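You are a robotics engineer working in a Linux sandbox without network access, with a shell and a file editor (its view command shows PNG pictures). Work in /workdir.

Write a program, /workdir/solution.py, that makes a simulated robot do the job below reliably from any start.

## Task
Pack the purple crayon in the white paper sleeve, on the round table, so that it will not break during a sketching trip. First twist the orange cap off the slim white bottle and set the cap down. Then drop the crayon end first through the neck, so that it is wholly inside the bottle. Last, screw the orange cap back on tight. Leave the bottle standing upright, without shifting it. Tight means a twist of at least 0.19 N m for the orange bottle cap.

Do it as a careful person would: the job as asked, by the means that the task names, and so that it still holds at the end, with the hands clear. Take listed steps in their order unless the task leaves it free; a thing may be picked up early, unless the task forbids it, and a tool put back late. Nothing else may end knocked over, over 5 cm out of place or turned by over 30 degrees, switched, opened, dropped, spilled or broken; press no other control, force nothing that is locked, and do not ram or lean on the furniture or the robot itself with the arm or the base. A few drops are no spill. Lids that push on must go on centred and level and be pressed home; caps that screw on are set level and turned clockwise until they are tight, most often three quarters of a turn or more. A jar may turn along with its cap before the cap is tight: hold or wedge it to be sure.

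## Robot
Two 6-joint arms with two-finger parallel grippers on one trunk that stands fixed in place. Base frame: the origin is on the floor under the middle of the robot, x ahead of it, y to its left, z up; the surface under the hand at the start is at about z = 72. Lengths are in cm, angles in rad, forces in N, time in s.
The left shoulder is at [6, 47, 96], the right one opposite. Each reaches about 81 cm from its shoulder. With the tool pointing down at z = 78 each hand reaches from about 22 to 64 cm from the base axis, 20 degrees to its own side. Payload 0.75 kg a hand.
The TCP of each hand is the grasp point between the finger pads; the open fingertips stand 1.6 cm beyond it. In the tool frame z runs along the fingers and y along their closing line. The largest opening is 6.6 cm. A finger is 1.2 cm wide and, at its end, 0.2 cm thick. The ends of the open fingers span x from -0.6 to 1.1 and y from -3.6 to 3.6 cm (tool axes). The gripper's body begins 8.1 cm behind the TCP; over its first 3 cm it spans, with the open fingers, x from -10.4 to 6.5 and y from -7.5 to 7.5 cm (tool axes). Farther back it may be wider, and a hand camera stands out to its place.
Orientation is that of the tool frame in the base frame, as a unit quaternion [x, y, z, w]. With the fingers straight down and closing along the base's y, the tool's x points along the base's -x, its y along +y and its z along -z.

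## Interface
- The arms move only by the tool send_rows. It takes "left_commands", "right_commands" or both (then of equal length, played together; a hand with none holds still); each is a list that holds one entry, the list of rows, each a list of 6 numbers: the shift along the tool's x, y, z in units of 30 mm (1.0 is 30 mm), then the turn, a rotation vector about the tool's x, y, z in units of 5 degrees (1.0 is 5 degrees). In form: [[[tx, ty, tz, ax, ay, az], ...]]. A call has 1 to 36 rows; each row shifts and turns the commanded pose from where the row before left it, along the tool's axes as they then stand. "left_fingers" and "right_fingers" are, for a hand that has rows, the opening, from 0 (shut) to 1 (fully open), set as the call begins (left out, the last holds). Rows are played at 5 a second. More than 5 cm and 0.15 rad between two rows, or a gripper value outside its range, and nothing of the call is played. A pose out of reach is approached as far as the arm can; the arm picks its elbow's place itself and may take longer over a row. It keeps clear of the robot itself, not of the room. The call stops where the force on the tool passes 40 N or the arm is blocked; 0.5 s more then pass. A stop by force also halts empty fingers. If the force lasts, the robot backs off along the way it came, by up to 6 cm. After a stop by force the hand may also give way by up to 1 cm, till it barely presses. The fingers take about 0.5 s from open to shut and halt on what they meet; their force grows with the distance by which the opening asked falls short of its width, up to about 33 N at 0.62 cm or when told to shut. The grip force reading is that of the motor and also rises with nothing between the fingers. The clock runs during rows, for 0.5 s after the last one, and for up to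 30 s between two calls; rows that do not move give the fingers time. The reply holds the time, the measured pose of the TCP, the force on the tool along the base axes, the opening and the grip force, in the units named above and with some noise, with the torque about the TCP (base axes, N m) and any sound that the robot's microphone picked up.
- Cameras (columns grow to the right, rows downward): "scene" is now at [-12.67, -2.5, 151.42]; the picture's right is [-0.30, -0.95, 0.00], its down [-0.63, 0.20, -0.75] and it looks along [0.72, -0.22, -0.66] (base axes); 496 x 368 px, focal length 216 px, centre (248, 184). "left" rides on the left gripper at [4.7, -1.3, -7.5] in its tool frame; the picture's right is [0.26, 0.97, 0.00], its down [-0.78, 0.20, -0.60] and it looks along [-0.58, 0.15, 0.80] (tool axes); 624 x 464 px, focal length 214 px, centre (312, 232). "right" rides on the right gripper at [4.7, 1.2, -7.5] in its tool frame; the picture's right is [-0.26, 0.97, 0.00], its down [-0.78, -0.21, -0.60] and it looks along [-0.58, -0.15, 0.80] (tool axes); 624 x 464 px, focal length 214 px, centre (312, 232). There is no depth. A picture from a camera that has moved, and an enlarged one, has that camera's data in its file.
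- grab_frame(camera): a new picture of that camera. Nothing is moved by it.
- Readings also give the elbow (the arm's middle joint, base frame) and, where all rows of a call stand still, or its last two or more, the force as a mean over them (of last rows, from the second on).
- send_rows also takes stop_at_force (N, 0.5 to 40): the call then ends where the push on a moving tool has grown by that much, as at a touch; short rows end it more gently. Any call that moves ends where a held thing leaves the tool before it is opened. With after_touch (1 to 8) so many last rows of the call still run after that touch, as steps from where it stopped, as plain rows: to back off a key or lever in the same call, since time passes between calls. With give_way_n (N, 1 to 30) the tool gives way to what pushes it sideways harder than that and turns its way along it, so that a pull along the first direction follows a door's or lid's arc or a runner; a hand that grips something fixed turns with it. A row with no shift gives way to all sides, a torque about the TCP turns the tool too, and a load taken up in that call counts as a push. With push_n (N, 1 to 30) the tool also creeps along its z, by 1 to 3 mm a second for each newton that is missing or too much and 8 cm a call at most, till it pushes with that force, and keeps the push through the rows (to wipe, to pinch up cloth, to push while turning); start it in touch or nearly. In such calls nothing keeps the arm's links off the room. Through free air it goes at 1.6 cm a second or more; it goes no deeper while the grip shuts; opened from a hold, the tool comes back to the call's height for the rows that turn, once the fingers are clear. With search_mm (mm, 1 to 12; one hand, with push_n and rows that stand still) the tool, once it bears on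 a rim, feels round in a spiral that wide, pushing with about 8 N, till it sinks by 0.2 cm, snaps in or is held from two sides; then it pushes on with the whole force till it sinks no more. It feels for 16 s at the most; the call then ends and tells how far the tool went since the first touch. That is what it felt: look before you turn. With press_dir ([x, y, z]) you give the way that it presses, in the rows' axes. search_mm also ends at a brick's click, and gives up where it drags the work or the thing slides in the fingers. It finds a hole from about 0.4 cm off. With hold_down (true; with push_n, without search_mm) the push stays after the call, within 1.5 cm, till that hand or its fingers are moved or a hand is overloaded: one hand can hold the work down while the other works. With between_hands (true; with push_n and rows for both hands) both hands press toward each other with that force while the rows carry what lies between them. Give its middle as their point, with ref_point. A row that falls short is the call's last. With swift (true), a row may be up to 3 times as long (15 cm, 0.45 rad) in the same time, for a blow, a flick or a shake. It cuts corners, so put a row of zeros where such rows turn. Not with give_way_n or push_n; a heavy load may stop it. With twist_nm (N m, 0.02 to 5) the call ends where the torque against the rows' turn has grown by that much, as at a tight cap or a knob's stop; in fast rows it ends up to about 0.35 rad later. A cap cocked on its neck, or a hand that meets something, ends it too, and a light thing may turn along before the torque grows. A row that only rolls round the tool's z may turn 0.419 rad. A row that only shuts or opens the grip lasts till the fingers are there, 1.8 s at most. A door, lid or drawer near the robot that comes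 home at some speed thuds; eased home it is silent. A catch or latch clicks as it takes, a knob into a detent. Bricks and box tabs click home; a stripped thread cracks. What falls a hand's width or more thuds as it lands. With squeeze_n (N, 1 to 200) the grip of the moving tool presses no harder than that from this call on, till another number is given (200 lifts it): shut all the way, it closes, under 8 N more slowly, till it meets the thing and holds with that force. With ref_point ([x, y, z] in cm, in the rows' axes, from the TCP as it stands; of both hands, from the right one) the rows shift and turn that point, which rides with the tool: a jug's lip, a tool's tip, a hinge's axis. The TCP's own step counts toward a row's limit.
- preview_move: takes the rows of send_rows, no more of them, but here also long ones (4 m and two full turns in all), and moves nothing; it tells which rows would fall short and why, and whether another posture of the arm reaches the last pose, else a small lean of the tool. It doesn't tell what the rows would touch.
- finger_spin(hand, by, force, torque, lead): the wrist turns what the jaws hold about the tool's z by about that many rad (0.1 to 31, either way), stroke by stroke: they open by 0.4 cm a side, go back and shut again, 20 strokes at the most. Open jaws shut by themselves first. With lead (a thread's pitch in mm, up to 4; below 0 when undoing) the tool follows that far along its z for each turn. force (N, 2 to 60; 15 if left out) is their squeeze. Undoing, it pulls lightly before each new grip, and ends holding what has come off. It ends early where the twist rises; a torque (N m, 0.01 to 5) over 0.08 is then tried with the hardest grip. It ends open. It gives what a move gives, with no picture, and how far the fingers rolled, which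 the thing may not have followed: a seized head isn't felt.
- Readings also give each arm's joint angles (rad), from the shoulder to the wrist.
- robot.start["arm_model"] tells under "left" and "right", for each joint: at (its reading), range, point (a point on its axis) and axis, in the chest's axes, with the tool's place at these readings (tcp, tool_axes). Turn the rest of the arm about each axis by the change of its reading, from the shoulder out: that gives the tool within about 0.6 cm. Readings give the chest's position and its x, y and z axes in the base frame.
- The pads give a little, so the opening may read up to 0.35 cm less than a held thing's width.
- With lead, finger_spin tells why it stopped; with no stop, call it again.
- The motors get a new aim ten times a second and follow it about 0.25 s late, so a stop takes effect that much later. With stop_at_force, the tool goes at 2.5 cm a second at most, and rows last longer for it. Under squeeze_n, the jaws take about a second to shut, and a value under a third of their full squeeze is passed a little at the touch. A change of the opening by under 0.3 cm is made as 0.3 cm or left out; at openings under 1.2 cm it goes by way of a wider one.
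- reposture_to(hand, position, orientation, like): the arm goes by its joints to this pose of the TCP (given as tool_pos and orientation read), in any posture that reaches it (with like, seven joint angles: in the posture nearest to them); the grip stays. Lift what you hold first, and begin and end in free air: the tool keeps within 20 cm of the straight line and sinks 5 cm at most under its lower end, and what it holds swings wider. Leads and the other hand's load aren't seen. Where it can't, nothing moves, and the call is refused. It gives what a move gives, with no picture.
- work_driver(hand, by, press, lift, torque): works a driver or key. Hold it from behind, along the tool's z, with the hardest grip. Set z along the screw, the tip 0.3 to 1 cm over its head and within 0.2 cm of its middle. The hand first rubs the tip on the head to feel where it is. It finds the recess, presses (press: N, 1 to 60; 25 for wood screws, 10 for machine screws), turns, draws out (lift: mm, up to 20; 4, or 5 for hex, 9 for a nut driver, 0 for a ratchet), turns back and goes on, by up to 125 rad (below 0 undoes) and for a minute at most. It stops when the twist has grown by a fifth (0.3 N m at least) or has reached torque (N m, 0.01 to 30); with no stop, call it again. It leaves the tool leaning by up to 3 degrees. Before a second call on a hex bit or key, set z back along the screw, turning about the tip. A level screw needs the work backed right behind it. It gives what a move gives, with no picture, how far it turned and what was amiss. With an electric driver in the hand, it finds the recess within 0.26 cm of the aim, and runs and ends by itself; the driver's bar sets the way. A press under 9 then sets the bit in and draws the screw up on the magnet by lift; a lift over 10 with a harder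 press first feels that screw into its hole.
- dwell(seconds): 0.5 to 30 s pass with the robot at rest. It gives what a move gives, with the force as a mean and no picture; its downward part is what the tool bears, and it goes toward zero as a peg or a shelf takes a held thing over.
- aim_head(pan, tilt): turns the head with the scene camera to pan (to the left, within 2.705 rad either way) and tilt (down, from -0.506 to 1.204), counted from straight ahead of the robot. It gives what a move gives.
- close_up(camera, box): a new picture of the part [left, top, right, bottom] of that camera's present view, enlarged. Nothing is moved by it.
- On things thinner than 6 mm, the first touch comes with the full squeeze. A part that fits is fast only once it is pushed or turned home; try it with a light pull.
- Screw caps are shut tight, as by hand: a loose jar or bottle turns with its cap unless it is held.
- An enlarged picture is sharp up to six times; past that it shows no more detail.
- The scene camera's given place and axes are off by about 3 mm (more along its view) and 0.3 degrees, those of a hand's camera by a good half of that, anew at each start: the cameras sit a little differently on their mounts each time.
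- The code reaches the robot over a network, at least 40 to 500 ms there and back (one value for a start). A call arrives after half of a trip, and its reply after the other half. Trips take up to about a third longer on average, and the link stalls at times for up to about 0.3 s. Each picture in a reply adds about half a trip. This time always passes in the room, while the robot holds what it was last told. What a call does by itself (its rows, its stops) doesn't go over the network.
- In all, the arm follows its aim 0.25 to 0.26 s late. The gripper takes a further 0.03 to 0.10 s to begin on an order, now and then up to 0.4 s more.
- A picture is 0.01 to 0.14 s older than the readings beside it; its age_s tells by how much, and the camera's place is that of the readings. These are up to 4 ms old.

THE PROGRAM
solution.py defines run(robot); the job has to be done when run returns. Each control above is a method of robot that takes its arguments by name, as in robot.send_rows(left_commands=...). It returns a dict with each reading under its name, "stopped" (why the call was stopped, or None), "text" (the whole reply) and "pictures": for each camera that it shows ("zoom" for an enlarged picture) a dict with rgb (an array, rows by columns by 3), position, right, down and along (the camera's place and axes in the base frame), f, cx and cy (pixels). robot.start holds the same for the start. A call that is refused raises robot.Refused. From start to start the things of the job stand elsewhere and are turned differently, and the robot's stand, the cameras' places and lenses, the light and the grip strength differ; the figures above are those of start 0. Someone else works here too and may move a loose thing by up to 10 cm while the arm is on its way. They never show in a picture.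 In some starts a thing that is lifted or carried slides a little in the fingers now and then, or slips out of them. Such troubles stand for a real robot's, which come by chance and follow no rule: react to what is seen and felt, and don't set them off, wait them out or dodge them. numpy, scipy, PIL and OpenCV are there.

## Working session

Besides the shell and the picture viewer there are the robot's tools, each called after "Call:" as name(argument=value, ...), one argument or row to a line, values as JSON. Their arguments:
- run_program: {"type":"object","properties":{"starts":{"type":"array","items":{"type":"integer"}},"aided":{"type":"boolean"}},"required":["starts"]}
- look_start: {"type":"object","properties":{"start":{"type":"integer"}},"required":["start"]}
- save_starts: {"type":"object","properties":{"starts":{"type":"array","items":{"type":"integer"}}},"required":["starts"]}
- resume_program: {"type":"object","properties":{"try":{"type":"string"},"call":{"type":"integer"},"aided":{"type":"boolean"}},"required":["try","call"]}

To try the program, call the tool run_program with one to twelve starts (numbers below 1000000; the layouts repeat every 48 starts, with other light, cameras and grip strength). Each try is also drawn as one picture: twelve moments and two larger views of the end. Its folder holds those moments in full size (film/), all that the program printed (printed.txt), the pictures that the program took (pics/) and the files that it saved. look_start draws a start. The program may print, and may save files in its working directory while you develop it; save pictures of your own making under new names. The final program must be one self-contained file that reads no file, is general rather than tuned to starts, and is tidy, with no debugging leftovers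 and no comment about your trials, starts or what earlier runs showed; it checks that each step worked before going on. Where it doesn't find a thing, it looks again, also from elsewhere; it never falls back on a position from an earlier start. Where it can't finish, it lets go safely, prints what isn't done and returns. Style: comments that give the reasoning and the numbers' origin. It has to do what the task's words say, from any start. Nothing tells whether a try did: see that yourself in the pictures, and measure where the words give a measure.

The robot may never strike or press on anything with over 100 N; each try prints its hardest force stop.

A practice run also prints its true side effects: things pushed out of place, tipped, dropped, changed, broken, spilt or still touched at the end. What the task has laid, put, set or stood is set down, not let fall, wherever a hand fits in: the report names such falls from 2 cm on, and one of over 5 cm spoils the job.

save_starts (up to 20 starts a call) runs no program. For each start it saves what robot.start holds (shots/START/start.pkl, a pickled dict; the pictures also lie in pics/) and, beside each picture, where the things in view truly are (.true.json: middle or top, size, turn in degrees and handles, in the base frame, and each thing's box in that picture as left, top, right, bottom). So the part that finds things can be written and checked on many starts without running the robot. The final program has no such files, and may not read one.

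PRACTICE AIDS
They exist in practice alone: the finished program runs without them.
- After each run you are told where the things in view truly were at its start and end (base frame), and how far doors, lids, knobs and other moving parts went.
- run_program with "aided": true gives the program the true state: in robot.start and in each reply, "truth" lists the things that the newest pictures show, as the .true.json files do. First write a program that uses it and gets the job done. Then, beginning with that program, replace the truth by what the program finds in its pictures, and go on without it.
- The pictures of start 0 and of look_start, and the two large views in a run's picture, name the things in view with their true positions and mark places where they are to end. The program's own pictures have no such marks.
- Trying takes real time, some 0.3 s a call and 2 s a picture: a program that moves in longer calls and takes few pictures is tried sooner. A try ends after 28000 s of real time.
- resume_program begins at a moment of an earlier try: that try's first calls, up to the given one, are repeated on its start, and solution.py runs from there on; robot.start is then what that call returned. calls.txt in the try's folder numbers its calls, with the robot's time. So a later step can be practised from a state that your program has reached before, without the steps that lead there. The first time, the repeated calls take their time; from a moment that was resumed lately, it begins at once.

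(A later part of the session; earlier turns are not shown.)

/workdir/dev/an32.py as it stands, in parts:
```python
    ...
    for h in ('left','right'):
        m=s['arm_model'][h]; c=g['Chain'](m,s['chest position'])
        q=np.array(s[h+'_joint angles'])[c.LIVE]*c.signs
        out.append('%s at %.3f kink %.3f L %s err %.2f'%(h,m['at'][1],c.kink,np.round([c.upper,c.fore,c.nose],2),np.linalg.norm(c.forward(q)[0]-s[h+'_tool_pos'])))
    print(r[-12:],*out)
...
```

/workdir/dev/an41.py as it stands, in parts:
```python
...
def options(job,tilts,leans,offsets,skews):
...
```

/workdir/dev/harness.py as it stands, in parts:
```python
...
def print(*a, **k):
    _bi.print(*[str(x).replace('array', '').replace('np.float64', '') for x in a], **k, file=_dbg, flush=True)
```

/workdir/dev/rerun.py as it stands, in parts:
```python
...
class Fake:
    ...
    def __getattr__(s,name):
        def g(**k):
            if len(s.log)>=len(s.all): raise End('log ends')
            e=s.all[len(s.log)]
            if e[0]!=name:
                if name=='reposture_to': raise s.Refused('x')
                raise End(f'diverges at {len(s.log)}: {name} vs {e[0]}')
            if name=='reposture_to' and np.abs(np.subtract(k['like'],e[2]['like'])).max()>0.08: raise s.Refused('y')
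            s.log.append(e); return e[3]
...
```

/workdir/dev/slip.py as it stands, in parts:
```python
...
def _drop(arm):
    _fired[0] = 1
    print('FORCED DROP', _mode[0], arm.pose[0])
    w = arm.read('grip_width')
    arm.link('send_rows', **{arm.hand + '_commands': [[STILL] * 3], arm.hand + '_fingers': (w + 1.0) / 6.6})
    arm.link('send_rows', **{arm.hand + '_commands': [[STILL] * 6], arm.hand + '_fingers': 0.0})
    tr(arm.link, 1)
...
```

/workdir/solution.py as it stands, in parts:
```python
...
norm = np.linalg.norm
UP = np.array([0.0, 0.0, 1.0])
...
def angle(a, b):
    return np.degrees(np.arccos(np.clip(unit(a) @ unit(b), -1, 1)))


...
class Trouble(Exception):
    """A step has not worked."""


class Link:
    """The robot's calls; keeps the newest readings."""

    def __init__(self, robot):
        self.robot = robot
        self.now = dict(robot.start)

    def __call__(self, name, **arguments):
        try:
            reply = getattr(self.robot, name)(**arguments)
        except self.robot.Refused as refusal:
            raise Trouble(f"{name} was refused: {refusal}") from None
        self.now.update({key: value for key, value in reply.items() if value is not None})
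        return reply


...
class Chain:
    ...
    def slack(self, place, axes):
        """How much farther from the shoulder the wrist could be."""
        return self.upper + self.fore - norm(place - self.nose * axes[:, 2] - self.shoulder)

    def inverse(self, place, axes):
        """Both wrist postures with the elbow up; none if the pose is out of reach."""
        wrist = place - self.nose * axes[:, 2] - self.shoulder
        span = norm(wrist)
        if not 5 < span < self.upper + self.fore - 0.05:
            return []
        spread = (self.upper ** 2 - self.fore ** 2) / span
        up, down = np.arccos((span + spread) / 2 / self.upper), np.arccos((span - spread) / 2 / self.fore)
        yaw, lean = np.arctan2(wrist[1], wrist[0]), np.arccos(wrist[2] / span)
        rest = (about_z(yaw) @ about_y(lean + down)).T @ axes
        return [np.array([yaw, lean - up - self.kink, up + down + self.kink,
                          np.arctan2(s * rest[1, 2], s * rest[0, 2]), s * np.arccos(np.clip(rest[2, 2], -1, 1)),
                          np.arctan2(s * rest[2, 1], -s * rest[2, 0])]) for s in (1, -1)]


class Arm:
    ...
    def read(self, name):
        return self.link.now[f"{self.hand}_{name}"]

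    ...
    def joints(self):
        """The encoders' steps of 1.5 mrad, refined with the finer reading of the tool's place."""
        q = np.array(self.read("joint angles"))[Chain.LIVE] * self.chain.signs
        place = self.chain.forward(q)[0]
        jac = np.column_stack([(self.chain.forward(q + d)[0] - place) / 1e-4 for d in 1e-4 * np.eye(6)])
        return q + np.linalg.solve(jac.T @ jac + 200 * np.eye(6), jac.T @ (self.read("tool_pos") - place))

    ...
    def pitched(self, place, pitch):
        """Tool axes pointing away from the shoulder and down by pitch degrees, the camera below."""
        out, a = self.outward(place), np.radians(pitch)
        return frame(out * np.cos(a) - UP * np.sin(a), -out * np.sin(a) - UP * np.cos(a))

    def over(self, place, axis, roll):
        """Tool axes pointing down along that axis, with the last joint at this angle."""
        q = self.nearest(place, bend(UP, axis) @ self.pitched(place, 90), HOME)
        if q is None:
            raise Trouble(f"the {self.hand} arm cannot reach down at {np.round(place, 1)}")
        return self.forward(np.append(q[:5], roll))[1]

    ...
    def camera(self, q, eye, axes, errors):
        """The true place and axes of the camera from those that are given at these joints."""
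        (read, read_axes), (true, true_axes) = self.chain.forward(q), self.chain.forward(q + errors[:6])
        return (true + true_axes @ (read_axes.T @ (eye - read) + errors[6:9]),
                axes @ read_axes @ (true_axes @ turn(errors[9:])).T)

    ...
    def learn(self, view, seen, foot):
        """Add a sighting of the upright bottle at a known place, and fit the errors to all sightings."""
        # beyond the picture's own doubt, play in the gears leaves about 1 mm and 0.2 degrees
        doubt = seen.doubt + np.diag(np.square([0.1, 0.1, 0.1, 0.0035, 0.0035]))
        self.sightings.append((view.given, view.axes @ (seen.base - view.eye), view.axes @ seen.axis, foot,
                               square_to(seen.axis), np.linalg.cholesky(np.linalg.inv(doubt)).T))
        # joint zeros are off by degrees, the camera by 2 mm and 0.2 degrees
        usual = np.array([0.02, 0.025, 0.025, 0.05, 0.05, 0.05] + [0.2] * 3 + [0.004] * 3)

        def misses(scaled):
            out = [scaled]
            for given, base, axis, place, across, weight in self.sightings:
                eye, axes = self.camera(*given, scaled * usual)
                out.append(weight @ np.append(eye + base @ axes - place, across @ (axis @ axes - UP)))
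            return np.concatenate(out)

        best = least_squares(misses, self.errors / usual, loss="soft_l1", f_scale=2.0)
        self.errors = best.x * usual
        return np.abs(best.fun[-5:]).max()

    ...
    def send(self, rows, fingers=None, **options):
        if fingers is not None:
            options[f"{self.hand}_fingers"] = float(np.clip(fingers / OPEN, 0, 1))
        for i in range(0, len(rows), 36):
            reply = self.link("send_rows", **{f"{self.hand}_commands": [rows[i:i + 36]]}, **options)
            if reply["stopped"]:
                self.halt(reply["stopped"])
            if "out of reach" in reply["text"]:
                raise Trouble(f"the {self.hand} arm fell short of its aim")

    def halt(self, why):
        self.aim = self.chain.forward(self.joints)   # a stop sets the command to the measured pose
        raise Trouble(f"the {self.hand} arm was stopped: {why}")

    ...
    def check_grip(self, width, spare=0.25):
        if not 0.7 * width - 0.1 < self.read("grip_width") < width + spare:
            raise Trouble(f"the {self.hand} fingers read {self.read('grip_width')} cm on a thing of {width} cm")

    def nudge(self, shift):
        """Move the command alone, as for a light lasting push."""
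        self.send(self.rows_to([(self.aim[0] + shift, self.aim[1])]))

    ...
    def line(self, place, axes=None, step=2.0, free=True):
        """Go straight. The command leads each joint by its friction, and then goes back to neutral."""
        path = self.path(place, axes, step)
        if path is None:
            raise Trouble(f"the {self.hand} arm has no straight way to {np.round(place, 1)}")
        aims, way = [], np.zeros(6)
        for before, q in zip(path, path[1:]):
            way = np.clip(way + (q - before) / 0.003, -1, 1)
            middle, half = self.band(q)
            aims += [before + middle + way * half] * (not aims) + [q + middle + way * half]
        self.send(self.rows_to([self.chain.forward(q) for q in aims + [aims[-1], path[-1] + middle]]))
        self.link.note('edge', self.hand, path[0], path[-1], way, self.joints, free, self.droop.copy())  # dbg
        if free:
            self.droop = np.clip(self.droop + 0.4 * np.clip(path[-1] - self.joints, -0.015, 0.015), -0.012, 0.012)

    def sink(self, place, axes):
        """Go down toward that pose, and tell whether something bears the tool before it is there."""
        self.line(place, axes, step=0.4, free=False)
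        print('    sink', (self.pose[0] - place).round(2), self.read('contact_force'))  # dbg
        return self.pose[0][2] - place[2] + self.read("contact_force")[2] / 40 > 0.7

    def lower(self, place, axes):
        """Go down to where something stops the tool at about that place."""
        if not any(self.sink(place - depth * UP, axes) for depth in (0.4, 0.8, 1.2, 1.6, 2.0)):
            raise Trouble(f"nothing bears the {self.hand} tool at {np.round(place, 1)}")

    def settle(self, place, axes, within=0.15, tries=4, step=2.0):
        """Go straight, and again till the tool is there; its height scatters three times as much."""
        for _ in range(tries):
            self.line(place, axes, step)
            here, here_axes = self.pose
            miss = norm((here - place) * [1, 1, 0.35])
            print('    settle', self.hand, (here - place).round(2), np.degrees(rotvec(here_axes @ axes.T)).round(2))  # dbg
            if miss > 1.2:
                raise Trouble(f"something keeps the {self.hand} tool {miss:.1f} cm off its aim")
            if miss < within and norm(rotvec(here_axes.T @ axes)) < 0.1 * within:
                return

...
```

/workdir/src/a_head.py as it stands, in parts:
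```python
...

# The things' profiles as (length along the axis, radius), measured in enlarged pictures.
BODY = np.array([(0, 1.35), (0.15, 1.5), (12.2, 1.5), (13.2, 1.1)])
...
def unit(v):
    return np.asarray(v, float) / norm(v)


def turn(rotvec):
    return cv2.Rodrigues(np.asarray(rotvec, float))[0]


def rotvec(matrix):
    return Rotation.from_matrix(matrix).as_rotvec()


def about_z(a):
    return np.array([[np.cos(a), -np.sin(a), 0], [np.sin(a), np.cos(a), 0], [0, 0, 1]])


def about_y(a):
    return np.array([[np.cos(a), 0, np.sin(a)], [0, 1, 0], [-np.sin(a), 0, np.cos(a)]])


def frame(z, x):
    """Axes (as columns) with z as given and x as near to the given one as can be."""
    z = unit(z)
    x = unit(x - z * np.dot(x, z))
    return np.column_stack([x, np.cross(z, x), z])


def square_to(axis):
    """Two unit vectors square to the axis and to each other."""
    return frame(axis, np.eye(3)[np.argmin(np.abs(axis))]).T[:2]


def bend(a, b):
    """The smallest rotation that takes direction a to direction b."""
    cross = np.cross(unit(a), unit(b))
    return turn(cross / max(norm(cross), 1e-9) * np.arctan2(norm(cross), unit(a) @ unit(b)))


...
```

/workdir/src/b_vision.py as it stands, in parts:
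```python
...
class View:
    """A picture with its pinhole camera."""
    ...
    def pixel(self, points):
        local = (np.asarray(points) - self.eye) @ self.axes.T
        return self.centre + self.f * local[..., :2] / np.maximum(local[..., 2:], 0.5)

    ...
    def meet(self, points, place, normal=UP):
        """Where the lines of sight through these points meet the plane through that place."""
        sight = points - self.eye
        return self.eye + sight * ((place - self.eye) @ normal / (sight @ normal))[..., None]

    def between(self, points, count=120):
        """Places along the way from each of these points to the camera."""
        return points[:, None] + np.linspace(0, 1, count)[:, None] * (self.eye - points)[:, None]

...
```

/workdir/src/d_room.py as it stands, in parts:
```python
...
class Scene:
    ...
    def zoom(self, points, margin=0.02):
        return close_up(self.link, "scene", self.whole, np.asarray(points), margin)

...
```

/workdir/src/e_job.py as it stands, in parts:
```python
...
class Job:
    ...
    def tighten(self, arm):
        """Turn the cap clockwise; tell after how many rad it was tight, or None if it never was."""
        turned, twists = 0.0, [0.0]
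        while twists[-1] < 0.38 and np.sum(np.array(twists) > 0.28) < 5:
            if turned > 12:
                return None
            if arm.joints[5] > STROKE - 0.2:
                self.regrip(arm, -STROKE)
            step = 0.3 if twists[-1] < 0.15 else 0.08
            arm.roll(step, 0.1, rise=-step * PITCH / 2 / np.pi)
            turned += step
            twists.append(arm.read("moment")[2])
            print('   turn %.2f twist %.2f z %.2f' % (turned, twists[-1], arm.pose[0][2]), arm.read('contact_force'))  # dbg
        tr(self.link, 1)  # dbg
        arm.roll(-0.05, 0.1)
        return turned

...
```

```bash
cd /workdir && cat > src/c_arm.py <<'EOF'


# ---------------------------------------------------------------- the arms

OPEN = 6.6    # the largest opening
TIP = 1.6     # how far the fingertips stand beyond the TCP
STILL = [0.0] * 6
# Joints that choose between the two wrist postures: bent down, or in line with the forearm.
WRIST_DOWN = np.array([0, 0, 2, 0, 1.4, 0])
WRIST_AHEAD = np.zeros(6)


def block(x, y, z):
    return list(product(*[np.linspace(low, high, int((high - low) / 2.6) + 2) for low, high in (x, y, z)]))


# Points on the hand, in the tool's axes: the body (a cross within the task's bounds), the wrist, and
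# the open fingers, which are wedges that grow by 0.3 cm a cm.
HULL = np.array(block((-2.6, 2.6), (-7.5, 7.5), (-11.5, -7.5)) + block((-10.4, 6.5), (-2.3, 2.3), (-13, -8))
                + block((-3, 3), (-3, 3), (-24, -13))
                + [(x * (0.85 + 0.3 * d), y * (3.5 + 0.3 * d), TIP - d)
                   for x in (-1, 0, 1) for y in (-1, 1) for d in (0, 2.3, 4.6, 7)])


class Trouble(Exception):
    """A step has not worked."""


class Link:
    """The robot's calls; keeps the newest readings."""

    def __init__(self, robot):
        self.robot = robot
        self.now = dict(robot.start)

    def __call__(self, name, **arguments):
        try:
            reply = getattr(self.robot, name)(**arguments)
        except self.robot.Refused as refusal:
            raise Trouble(f"{name} was refused: {refusal}") from None
        self.now.update({key: value for key, value in reply.items() if value is not None})
        return reply


def close_up(link, camera, whole, points, margin):
    """An enlarged picture (six times at most) that holds these points, with a margin (rad) round them."""
    uv = whole.pixel(points)
    low, high = uv.min(0) - margin * whole.f, uv.max(0) + margin * whole.f
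    half = whole.size * np.clip(np.max((high - low) / whole.size), 1 / 6, 1) / 2
    middle = np.clip((low + high) / 2, half, whole.size - half)
    box = [int(round(v)) for v in np.append(middle - half, middle + half)]
    return View(link("close_up", camera=camera, box=box)["pictures"]["zoom"])


class Chain:
    """An arm's geometry, from the robot's arm model: waist, shoulder, elbow and a wrist whose three axes meet."""

    LIVE = [0, 1, 3, 4, 5, 6]   # the third of the seven listed joints does not move

    def __init__(self, model, chest):
        points = np.array(model["point"] + [model["tcp"]]) + chest
        self.shoulder = points[1]
        self.upper, self.fore, self.nose = norm(np.diff(points[[1, 3, 5, 7]], axis=0), axis=1)
        upper = points[3] - points[1]
        # the upper arm is cranked: it leans by this much more than the shoulder reads
        self.kink = np.arctan2(upper @ np.cross(model["axis"][1], UP), upper[2]) - model["at"][1]
        mirror = np.sign(model["axis"][0][2])
        self.signs = np.array([mirror, 1, 1, mirror, 1, mirror])
        self.limits = np.sort(np.array(model["range"])[self.LIVE].T * self.signs, axis=0)

    def forward(self, q):
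        waist = about_z(q[0])
        forearm = waist @ about_y(q[1] + q[2])
        axes = forearm @ about_z(q[3]) @ about_y(q[4]) @ about_z(q[5])
        elbow = self.shoulder + self.upper * waist @ about_y(q[1] + self.kink)[:, 2]
        return elbow + self.fore * forearm[:, 2] + self.nose * axes[:, 2], axes

    def slack(self, place, axes):
        """How much farther from the shoulder the wrist could be."""
        return self.upper + self.fore - norm(place - self.nose * axes[:, 2] - self.shoulder)

    def inverse(self, place, axes):
        """Both wrist postures with the elbow up; none if the pose is out of reach."""
        wrist = place - self.nose * axes[:, 2] - self.shoulder
        span = norm(wrist)
        if not 5 < span < self.upper + self.fore - 0.05:
            return []
        uneven = (self.upper ** 2 - self.fore ** 2) / span
        up, down = np.arccos((span + uneven) / 2 / self.upper), np.arccos((span - uneven) / 2 / self.fore)
        yaw, lean = np.arctan2(wrist[1], wrist[0]), np.arccos(wrist[2] / span)
        rest = (about_z(yaw) @ about_y(lean + down)).T @ axes
        return [np.array([yaw, lean - up - self.kink, up + down + self.kink,
                          np.arctan2(s * rest[1, 2], s * rest[0, 2]), s * np.arccos(np.clip(rest[2, 2], -1, 1)),
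                          np.arctan2(s * rest[2, 1], -s * rest[2, 0])]) for s in (1, -1)]


class Arm:
    """One arm. Poses (place, axes) are true ones, as far as its camera has shown; joint angles are read ones."""

    def __init__(self, link, hand):
        self.link, self.hand = link, hand
        self.chain = Chain(link.now["arm_model"][hand], link.now["chest position"])
        self.shoulder = self.chain.shoulder
        self.errors = np.zeros(12)   # the joints' zeros; shift and turn of the camera on its mount
        self.sightings = []
        self.droop = np.zeros(6)     # what the joints have lately fallen short by, beyond their usual sag
        self.load = []               # points on what it carries, in the tool's axes
        self.rest = None             # the pose in which what it carries would rest on the table
        self.aim = self.chain.forward(self.joints)   # the commanded pose, from which rows count
        self.picture = link.now["pictures"][hand]
        place, axes = self.aim
        lens = View(self.picture)
        self.lens = axes.T @ (lens.eye - place), lens.axes @ axes

    def read(self, name):
        return self.link.now[f"{self.hand}_{name}"]

    @property
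    def joints(self):
        """The encoders' steps of 1.5 mrad, refined with the finer reading of the tool's place."""
        q = np.array(self.read("joint angles"))[Chain.LIVE] * self.chain.signs
        place = self.chain.forward(q)[0]
        jac = np.column_stack([(self.chain.forward(q + d)[0] - place) / 1e-4 for d in 1e-4 * np.eye(6)])
        return q + np.linalg.solve(jac.T @ jac + 200 * np.eye(6), jac.T @ (self.read("tool_pos") - place))

    def forward(self, q):
        return self.chain.forward(q + self.errors[:6])

    @property
    def pose(self):
        return self.forward(self.joints)

    def postures(self, place, axes, margin=0.0):
        """The joints for that pose that keep this margin from their stops."""
        found = [(q - self.errors[:6] + np.pi) % (2 * np.pi) - np.pi for q in self.chain.inverse(place, axes)]
        low, high = self.chain.limits
        return [q for q in found if np.all((q >= low + margin) & (q <= high - margin))]

    def nearest(self, place, axes, like, margin=0.0):
        return min(self.postures(place, axes, margin), key=lambda q: norm(q - like), default=None)

    def hull(self, place, axes):
        return place + np.vstack([HULL, *self.load]) @ axes.T

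    def span(self, places):
        return norm(places[..., :2] - self.shoulder[:2], axis=-1)

    def outward(self, place):
        return unit((place - self.shoulder) * [1, 1, 0])

    def pitched(self, place, pitch):
        """Tool axes pointing away from the shoulder and down by pitch degrees, the camera below."""
        out, a = self.outward(place), np.radians(pitch)
        return frame(out * np.cos(a) - UP * np.sin(a), -out * np.sin(a) - UP * np.cos(a))

    def over(self, place, axis, roll):
        """Tool axes pointing down along that axis, with the last joint at this angle."""
        q = self.nearest(place, bend(UP, axis) @ self.pitched(place, 90), WRIST_DOWN)
        if q is None:
            raise Trouble(f"the {self.hand} arm cannot reach down at {np.round(place, 1)}")
        return self.forward(np.append(q[:5], roll))[1]

    # --- the hand's camera

    def hides(self, view, points):
        """Which of these points the fingers cover in that view."""
        place, axes = self.pose
        x, y, z = np.moveaxis((view.between(points) - place) @ axes, -1, 0)
        wedge, out = 0.3 * (TIP - z), np.abs(y) - self.read("grip_width") / 2
        return np.any((z < TIP + 0.1) & (np.abs(x - 0.25) < 1.0 + wedge) & (out > -0.1) & (out < 0.5 + wedge), 1)

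    def camera(self, q, eye, axes, errors):
        """The true place and axes of the camera from those that are given at these joints."""
        (read, read_axes), (true, true_axes) = self.chain.forward(q), self.chain.forward(q + errors[:6])
        return (true + true_axes @ (read_axes.T @ (eye - read) + errors[6:9]),
                axes @ read_axes @ (true_axes @ turn(errors[9:])).T)

    def look(self, points, margin=0.08):
        """An enlarged picture of these points, with the camera's true pose."""
        q, whole = self.joints, View(self.picture)
        place, axes = self.chain.forward(q)
        whole.eye, whole.axes = self.camera(q, place + axes @ self.lens[0], self.lens[1] @ axes.T, self.errors)
        view = close_up(self.link, self.hand, whole, points, margin)
        view.given = self.joints, view.eye, view.axes
        view.eye, view.axes = self.camera(*view.given, self.errors)
        return view

    def learn(self, view, seen, foot):
        """Add a sighting of the upright bottle at a known place, and fit the errors to all sightings."""
        # beyond the picture's own doubt, play in the gears leaves about 1 mm and 0.2 degrees
        doubt = seen.doubt + np.diag(np.square([0.1, 0.1, 0.1, 0.0035, 0.0035]))
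        self.sightings.append((view.given, view.axes @ (seen.base - view.eye), view.axes @ seen.axis, foot,
                               square_to(seen.axis), np.linalg.cholesky(np.linalg.inv(doubt)).T))
        # the errors' sizes as the task gives them: degrees at the hand; 2 mm and 0.2 degrees for the camera
        usual = np.array([0.02, 0.025, 0.025, 0.05, 0.05, 0.05] + [0.2] * 3 + [0.004] * 3)

        def misses(scaled):
            out = [scaled]
            for given, base, axis, place, across, weight in self.sightings:
                eye, axes = self.camera(*given, scaled * usual)
                out.append(weight @ np.append(eye + base @ axes - place, across @ (axis @ axes - UP)))
            return np.concatenate(out)

        self.errors = least_squares(misses, self.errors / usual, loss="soft_l1", f_scale=2.0).x * usual

    # --- motion

    def band(self, q):
        """How far the command must lie from each joint before it slides: the middle and the half width.

        The middle is the sag under the links' weight, the half width the friction (both measured
        by turning each joint back and forth).
        """
        upper, fore = np.sin(q[1] + self.chain.kink), np.sin(q[1] + q[2])
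        nose = self.chain.forward(q)[1][:, 2] @ about_z(q[0])[:, 0]
        sag = np.array([0, 0.021 * upper + 0.0075 * fore, 0.0066 * fore + 0.0014 * nose, 0, 0.0044 * nose, 0])
        return self.droop - sag, np.array([0.003, 0.019, 0.006, 0.003, 0.004, 0.004])

    def rows_to(self, poses):
        """Rows (in units of 3 cm and 5 degrees) that lead the command through these read poses."""
        rows = []
        for place, axes in poses:
            start, start_axes = self.aim
            spin = rotvec(start_axes.T @ axes)
            count = int(max(norm(place - start) / 4.5, norm(spin) / 0.14)) + 1   # a row may be 5 cm and 0.15 rad
            for i in range(count):
                shift = (start_axes @ turn(spin * i / count)).T @ (place - start) / count
                rows.append([float(v) for v in np.append(shift / 3.0, np.degrees(spin / count) / 5.0)])
            self.aim = place, axes
        return rows

    def send(self, rows, fingers=None, **options):
        if fingers is not None:
            options[f"{self.hand}_fingers"] = float(np.clip(fingers / OPEN, 0, 1))
        for i in range(0, len(rows), 36):
            reply = self.link("send_rows", **{f"{self.hand}_commands": [rows[i:i + 36]]}, **options)
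            if reply["stopped"]:
                self.halt(reply["stopped"])
            if "out of reach" in reply["text"]:
                raise Trouble(f"the {self.hand} arm fell short of its aim")

    def halt(self, why):
        self.aim = self.chain.forward(self.joints)   # a stop sets the command to the measured pose
        raise Trouble(f"the {self.hand} arm was stopped: {why}")

    def open(self, width=OPEN):
        self.send([STILL] * 2, fingers=width)

    def grip(self, squeeze, width, spare=0.25):
        """Shut the fingers on a thing of that width."""
        self.send([STILL] * 6, fingers=0, squeeze_n=squeeze)
        if self.read("grip_width") > width:
            self.send([STILL] * 6)   # the gripper is late at times
        self.check_grip(width, spare)

    def check_grip(self, width, spare=0.25):
        """The pads give, and the thing may lie a little askew."""
        if not 0.7 * width - 0.1 < self.read("grip_width") < width + spare:
            raise Trouble(f"the {self.hand} fingers read {self.read('grip_width')} cm on a thing of {width} cm")

    def nudge(self, shift):
        """Move the command alone, as for a light lasting push."""
        self.send(self.rows_to([(self.aim[0] + shift, self.aim[1])]))

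    def roll(self, by, rate, rise=0.0):
        """Turn the last joint alone, by rate rad a row at most, and rise meanwhile as a thread does."""
        count = int(abs(by) / rate) + 1
        place, axes = self.aim
        self.aim = place - rise * axes[:, 2], axes @ about_z(by)
        row = [0.0, 0.0, float(-rise / count / 3.0), 0.0, 0.0, float(np.degrees(by / count) / 5.0)]
        self.send([row] * count + [STILL] * 2)

    def path(self, place, axes=None, step=2.0):
        """The joints along the straight way to that pose; None if it leaves the reach or flips the wrist."""
        path = [self.joints]
        start, start_axes = self.forward(path[0])
        spin = rotvec(start_axes.T @ axes) if axes is not None else np.zeros(3)
        count = int(max(norm(place - start) / step, norm(spin) / 0.1)) + 1
        for share in np.arange(1, count + 1) / count:
            path.append(self.nearest(start + share * (place - start), start_axes @ turn(share * spin), path[-1]))
            if path[-1] is None or np.abs(path[-1] - path[-2]).max() > 0.6:
                return None
        return path

    def line(self, place, axes=None, step=2.0, free=True):
        """Go straight, by that step a row. Only a move through free air tells of the droop.

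        The command leads each joint by its friction, and at the end goes back to the middle of
        the band, so that the arm neither creeps on nor presses.
        """
        path = self.path(place, axes, step)
        if path is None:
            raise Trouble(f"the {self.hand} arm has no straight way to {np.round(place, 1)}")
        aims, way = [], np.zeros(6)
        for before, q in zip(path, path[1:]):
            way = np.clip(way + (q - before) / 0.003, -1, 1)   # a joint that barely moves is barely led
            middle, half = self.band(q)
            if not aims:
                aims.append(before + middle + way * half)
            aims.append(q + middle + way * half)
        self.send(self.rows_to([self.chain.forward(q) for q in aims + [aims[-1], path[-1] + middle]]))
        if free:
            self.droop = np.clip(self.droop + 0.4 * np.clip(path[-1] - self.joints, -0.015, 0.015), -0.012, 0.012)

    def sink(self, place, axes):
        """Go down toward that pose, and tell whether something bears the tool before it is there.

        In free air the tool ends within 0.3 cm of its aim, and friction reads as up to 15 N. Height
        left over and upward force together pass the limit only on something firm.
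        """
        self.line(place, axes, step=0.4, free=False)
        print('    sink', (self.pose[0] - place).round(2), self.read('contact_force'))  # dbg
        return self.pose[0][2] - place[2] + self.read("contact_force")[2] / 40 > 0.7

    def lower(self, place, axes):
        """Go down to where something stops the tool at about that place."""
        if not any(self.sink(place - depth * UP, axes) for depth in (0.4, 0.8, 1.2, 1.6, 2.0)):
            raise Trouble(f"nothing bears the {self.hand} tool at {np.round(place, 1)}")

    def settle(self, place, axes, within=0.15, tries=4, step=2.0):
        """Go straight, and again till the tool is there; its height scatters three times as much as the rest."""
        for _ in range(tries):
            self.line(place, axes, step)
            here, here_axes = self.pose
            miss = norm((here - place) * [1, 1, 0.35])
            print('    settle', self.hand, (here - place).round(2), np.degrees(rotvec(here_axes @ axes.T)).round(2))  # dbg
            if miss > 1.2:   # more than friction explains: do not push on
                raise Trouble(f"something keeps the {self.hand} tool {miss:.1f} cm off its aim")
            if miss < within and norm(rotvec(here_axes.T @ axes)) < 0.1 * within:
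                return

    def swing(self, goal):
        """Go by the joints. A swing that strays far from the straight line is refused, so it is cut in pieces."""
        start, stride, left = self.joints, 1.5, True
        while left:
            left = int(np.abs(goal - start)[:5].max() / stride)
            q = start + (goal - start) / (left + 1)
            place, axes = self.chain.forward(q + self.band(q)[0])
            try:
                stopped = self.link("reposture_to", hand=self.hand, position=[float(v) for v in place],
                                    orientation=[float(v) for v in Rotation.from_matrix(axes).as_quat()],
                                    like=[float(v) for v in np.insert(q * self.chain.signs, 2, 0.0)])["stopped"]
            except Trouble:
                print('   refused', start.round(2), q.round(2))  # dbg
                stride, left = np.abs(q - start)[:5].max() * 0.6, True
                if stride < 0.1:
                    raise
                continue
            start, self.aim = q, (place, axes)
            if stopped:
                self.halt(stopped)
EOF
```

```text
(no output)
```

```bash
cd /workdir; ls -la . src dev; wc -l src/*; cat mk.sh; cat src/a_head.py
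```

```text
.:
total 5140
drwxr-xr-x  10 agent agent    4096 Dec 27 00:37 .
drwxr-xr-x  22 root  root     4096 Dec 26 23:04 ..
drwxr-xr-x   2 agent agent    4096 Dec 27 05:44 __pycache__
drwxr-xr-x   2 agent agent    4096 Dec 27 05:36 dev
-rw-r--r--   1 agent agent     822 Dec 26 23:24 lay.py
-rw-r--r--   1 agent agent  858426 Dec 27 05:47 m.png
-rw-r--r--   1 agent agent 2302676 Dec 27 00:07 m_010_start17.png
-rw-r--r--   1 agent agent 1964516 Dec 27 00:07 m_010_start19.png
-rw-r--r--   1 agent agent     147 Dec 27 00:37 mk.sh
-rw-r--r--   1 agent agent     671 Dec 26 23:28 mont.py
drwxr-xr-x   8 agent agent    4096 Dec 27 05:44 old
drwxr-xr-x   2 agent agent    4096 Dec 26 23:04 pics
drwxr-xr-x 128 agent agent    4096 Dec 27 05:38 runs
drwxr-xr-x  36 agent agent    4096 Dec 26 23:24 shots
-rw-r--r--   1 agent agent   75447 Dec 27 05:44 solution.py
drwxr-xr-x   2 agent agent    4096 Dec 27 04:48 src
drwxr-xr-x   3 agent agent    4096 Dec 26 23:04 start0

dev:
total 296
drwxr-xr-x  2 agent agent  4096 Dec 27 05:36 .
drwxr-xr-x 10 agent agent  4096 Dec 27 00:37 ..
-rw-r--r--  1 agent agent  1122 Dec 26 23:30 an1.py
-rw-r--r--  1 agent agent   295 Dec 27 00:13 an10.py
-rw-r--r--  1 agent agent  1275 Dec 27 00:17 an11.py
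-rw-r--r--  1 agent agent  1072 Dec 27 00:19 an12.py
-rw-r--r--  1 agent agent   442 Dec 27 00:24 an13.py
-rw-r--r--  1 agent agent  1233 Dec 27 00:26 an14.py
-rw-r--r--  1 agent agent  1753 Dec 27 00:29 an15.py
-rw-r--r--  1 agent agent   873 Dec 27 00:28 an16.py
-rw-r--r--  1 agent agent  3062 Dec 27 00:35 an17.py
-rw-r--r--  1 agent agent   505 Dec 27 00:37 an18.py
-rw-r--r--  1 agent agent  1479 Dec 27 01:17 an19.py
-rw-r--r--  1 agent agent   643 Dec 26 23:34 an2.py
-rw-r--r--  1 agent agent   626 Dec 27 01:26 an20.py
-rw-r--r--  1 agent agent   509 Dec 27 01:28 an21.py
-rw-r--r--  1 agent agent  1060 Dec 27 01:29 an22.py
-rw-r--r--  1 agent agent   698 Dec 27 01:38 an23.py
-rw-r--r--  1 agent agent   766 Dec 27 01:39 an24.py
-rw-r--r--  1 agent agent   964 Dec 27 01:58 an25.py
-rw-r--r--  1 agent agent  2149 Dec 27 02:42 an26.py
-rw-r--r--  1 agent agent   990 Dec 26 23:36 an3.py
-rw-r--r--  1 agent agent  1511 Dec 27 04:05 an30.py
-rw-r--r--  1 agent agent   490 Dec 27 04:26 an31.py
-rw-r--r--  1 agent agent   553 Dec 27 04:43 an32.py
-rw-r--r--  1 agent agent  1544 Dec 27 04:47 an33.py
-rw-r--r--  1 agent agent  1793 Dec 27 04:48 an34.py
-rw-r--r--  1 agent agent   529 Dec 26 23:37 an4.py
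-rw-r--r--  1 agent agent  1098 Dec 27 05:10 an40.py
-rw-r--r--  1 agent agent  3128 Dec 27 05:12 an41.py
-rw-r--r--  1 agent agent   941 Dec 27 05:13 an42.py
-rw-r--r--  1 agent agent   703 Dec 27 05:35 an43.py
-rw-r--r--  1 agent agent   606 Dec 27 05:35 an44.py
-rw-r--r--  1 agent agent   640 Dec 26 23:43 an5.py
-rw-r--r--  1 agent agent  1692 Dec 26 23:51 an6.py
-rw-r--r--  1 agent agent  1349 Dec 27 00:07 an7.py
-rw-r--r--  1 agent agent  1112 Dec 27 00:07 an8.py
-rw-r--r--  1 agent agent  1208 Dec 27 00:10 an9.py
-rw-r--r--  1 agent agent  2881 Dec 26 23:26 base.py
-rw-r--r--  1 agent agent   936 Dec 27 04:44 body.py
-rwxr-xr-x  1 agent agent   108 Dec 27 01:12 brief.sh
-rw-r--r--  1 agent agent 20307 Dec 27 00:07 cal.pkl
-rw-r--r--  1 agent agent   438 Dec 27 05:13 drawin.py
-rw-r--r--  1 agent agent  1330 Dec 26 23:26 e1.py
-rw-r--r--  1 agent agent  1956 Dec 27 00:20 e10.py
-rw-r--r--  1 agent agent  1022 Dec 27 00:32 e11.py
-rw-r--r--  1 agent agent   255 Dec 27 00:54 e12.py
-rw-r--r--  1 agent agent   863 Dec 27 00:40 e13.py
-rw-r--r--  1 agent agent  1047 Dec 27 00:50 e14.py
-rw-r--r--  1 agent agent   683 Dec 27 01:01 e15.py
-rw-r--r--  1 agent agent  1409 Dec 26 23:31 e2.py
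-rw-r--r--  1 agent agent  1826 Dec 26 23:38 e3.py
-rw-r--r--  1 agent agent  1062 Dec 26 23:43 e4.py
-rw-r--r--  1 agent agent  1253 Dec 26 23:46 e5.py
-rw-r--r--  1 agent agent  1099 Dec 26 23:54 e6.py
-rw-r--r--  1 agent agent   934 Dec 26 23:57 e7.py
-rw-r--r--  1 agent agent  1538 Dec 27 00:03 e8.py
-rw-r--r--  1 agent agent   830 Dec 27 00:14 e9.py
-rw-r--r--  1 agent agent   364 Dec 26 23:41 edges.py
-rw-r--r--  1 agent agent    96 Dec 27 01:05 full.py
-rw-r--r--  1 agent agent  2732 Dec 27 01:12 harness.py
-rw-r--r--  1 agent agent  1792 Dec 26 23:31 kin.py
-rw-r--r--  1 agent agent  4621 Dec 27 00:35 layouts.pkl
-rw-r--r--  1 agent agent  1282 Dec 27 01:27 rerun.py
-rw-r--r--  1 agent agent   552 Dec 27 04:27 rim.py
-rw-r--r--  1 agent agent   474 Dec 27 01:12 show.py
-rw-r--r--  1 agent agent  1337 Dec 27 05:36 slip.py
-rw-r--r--  1 agent agent   327 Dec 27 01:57 sum.sh
-rw-r--r--  1 agent agent  1282 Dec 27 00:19 vis.py

src:
total 88
drwxr-xr-x  2 agent agent  4096 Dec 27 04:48 .
drwxr-xr-x 10 agent agent  4096 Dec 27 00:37 ..
-rw-r--r--  1 agent agent  3826 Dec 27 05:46 a_head.py
-rw-r--r--  1 agent agent 16063 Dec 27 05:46 b_vision.py
-rw-r--r--  1 agent agent 17920 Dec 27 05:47 c_arm.py
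-rw-r--r--  1 agent agent  3726 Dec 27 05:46 d_room.py
-rw-r--r--  1 agent agent 35478 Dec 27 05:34 e_job.py
  107 src/a_head.py
  302 src/b_vision.py
  351 src/c_arm.py
   67 src/d_room.py
  706 src/e_job.py
 1533 total
cat src/a_head.py src/b_vision.py src/c_arm.py src/d_room.py src/e_job.py dev/harness.py dev/$1.py > solution.py; python -m py_compile solution.py
"""Pack the purple crayon in the slim white bottle: cap off, crayon in, cap on tight.

One hand holds the bottle from the side while the other turns the cap from above, with its last
joint alone. Both hands have to reach the bottle for that, since it turns along unless it is held.
Where they do not, the bottle is carried to the nearest place where they do, and put back last.

The arms are soft and their readings are off by degrees, while the cap has only 0.2 cm of play on
the neck. So each arm first learns its errors by looking at the bottle, its commands allow for sag
and friction, and every close fit is measured with a hand's camera. Bottle, cap and crayon are
round about one axis, so one outline fit finds them all.

Each step begins by clearing the hands and looking anew; one that goes wrong is simply begun again.
Lengths are in cm, forces in N, torques in N m, angles in rad unless they are said to be degrees.
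"""
from collections import namedtuple
from itertools import product

import cv2
import numpy as np
from scipy.optimize import least_squares
from scipy.spatial import cKDTree
from scipy.spatial.distance import cdist
from scipy.spatial.transform import Rotation

norm = np.linalg.norm
UP = np.array([0.0, 0.0, 1.0])
TABLE = 72.0   # the table's height, from the task

# The things' profiles as (length along the axis, radius), measured in enlarged pictures.
BODY = np.array([(0, 1.35), (0.15, 1.5), (12.2, 1.5), (13.2, 1.1)])
NECK = np.array([(13.2, 1.1), (15.0, 1.1)])
CAP = np.array([(0, 1.55), (2.3, 1.55), (2.4, 1.45)])
BUTT = np.array([(0, 0.4), (0.5, 0.4)])
SLEEVE = np.array([(0.5, 0.425), (7.45, 0.425)])
POINT = np.array([(7.45, 0.4), (7.8, 0.4), (9.2, 0.16)])
CAP_SEAT, RIM = 13.4, 15.0   # the tight cap's lower edge and the neck's rim, over the bottle's foot
BOTTLE_WIDTH, CAP_WIDTH = 3.0, 3.1
CRAYON_LENGTH, CRAYON_RADIUS = 9.2, 0.42


# ---------------------------------------------------------------- geometry

def unit(v):
    return np.asarray(v, float) / norm(v)


def turn(rotvec):
    return cv2.Rodrigues(np.asarray(rotvec, float))[0]


def rotvec(matrix):
    return Rotation.from_matrix(matrix).as_rotvec()


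def about_z(a):
    return np.array([[np.cos(a), -np.sin(a), 0], [np.sin(a), np.cos(a), 0], [0, 0, 1]])


def about_y(a):
    return np.array([[np.cos(a), 0, np.sin(a)], [0, 1, 0], [-np.sin(a), 0, np.cos(a)]])


def frame(z, x):
    """Axes (as columns) with z as given and x as near to the given one as can be."""
    z = unit(z)
    x = unit(x - z * np.dot(x, z))
    return np.column_stack([x, np.cross(z, x), z])


def square_to(axis):
    """Two unit vectors square to the axis and to each other."""
    return frame(axis, np.eye(3)[np.argmin(np.abs(axis))]).T[:2]


def bend(a, b):
    """The smallest rotation that takes direction a to direction b."""
    cross = np.cross(unit(a), unit(b))
    return turn(cross / max(norm(cross), 1e-9) * np.arctan2(norm(cross), unit(a) @ unit(b)))


def degrees_between(a, b):
    return np.degrees(np.arccos(np.clip(unit(a) @ unit(b), -1, 1)))


def around(middle, radius, step):
    """A square grid of places on the table."""
    grid = np.mgrid[-radius:radius:step, -radius:radius:step].reshape(2, -1).T
    return np.insert(middle[:2] + grid, 2, TABLE, axis=1)


def rings(base, axis, profile, count=72):
    """Points on the surface that a profile sweeps about its axis."""
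    phi = np.arange(count) * 2 * np.pi / count
    circle = np.column_stack([np.cos(phi), np.sin(phi)]) @ square_to(axis)
    return np.vstack([base + s * axis + r * circle for s, r in profile])


def bottle_points(foot):
    return rings(foot, UP, [(0, 1.5), (16, 1.5)], 8)


def crayon_ends(base, axis):
    return base + np.outer([0, CRAYON_LENGTH], axis)


def crayon_middle(crayon):
    return crayon.base + crayon.axis * CRAYON_LENGTH / 2
```

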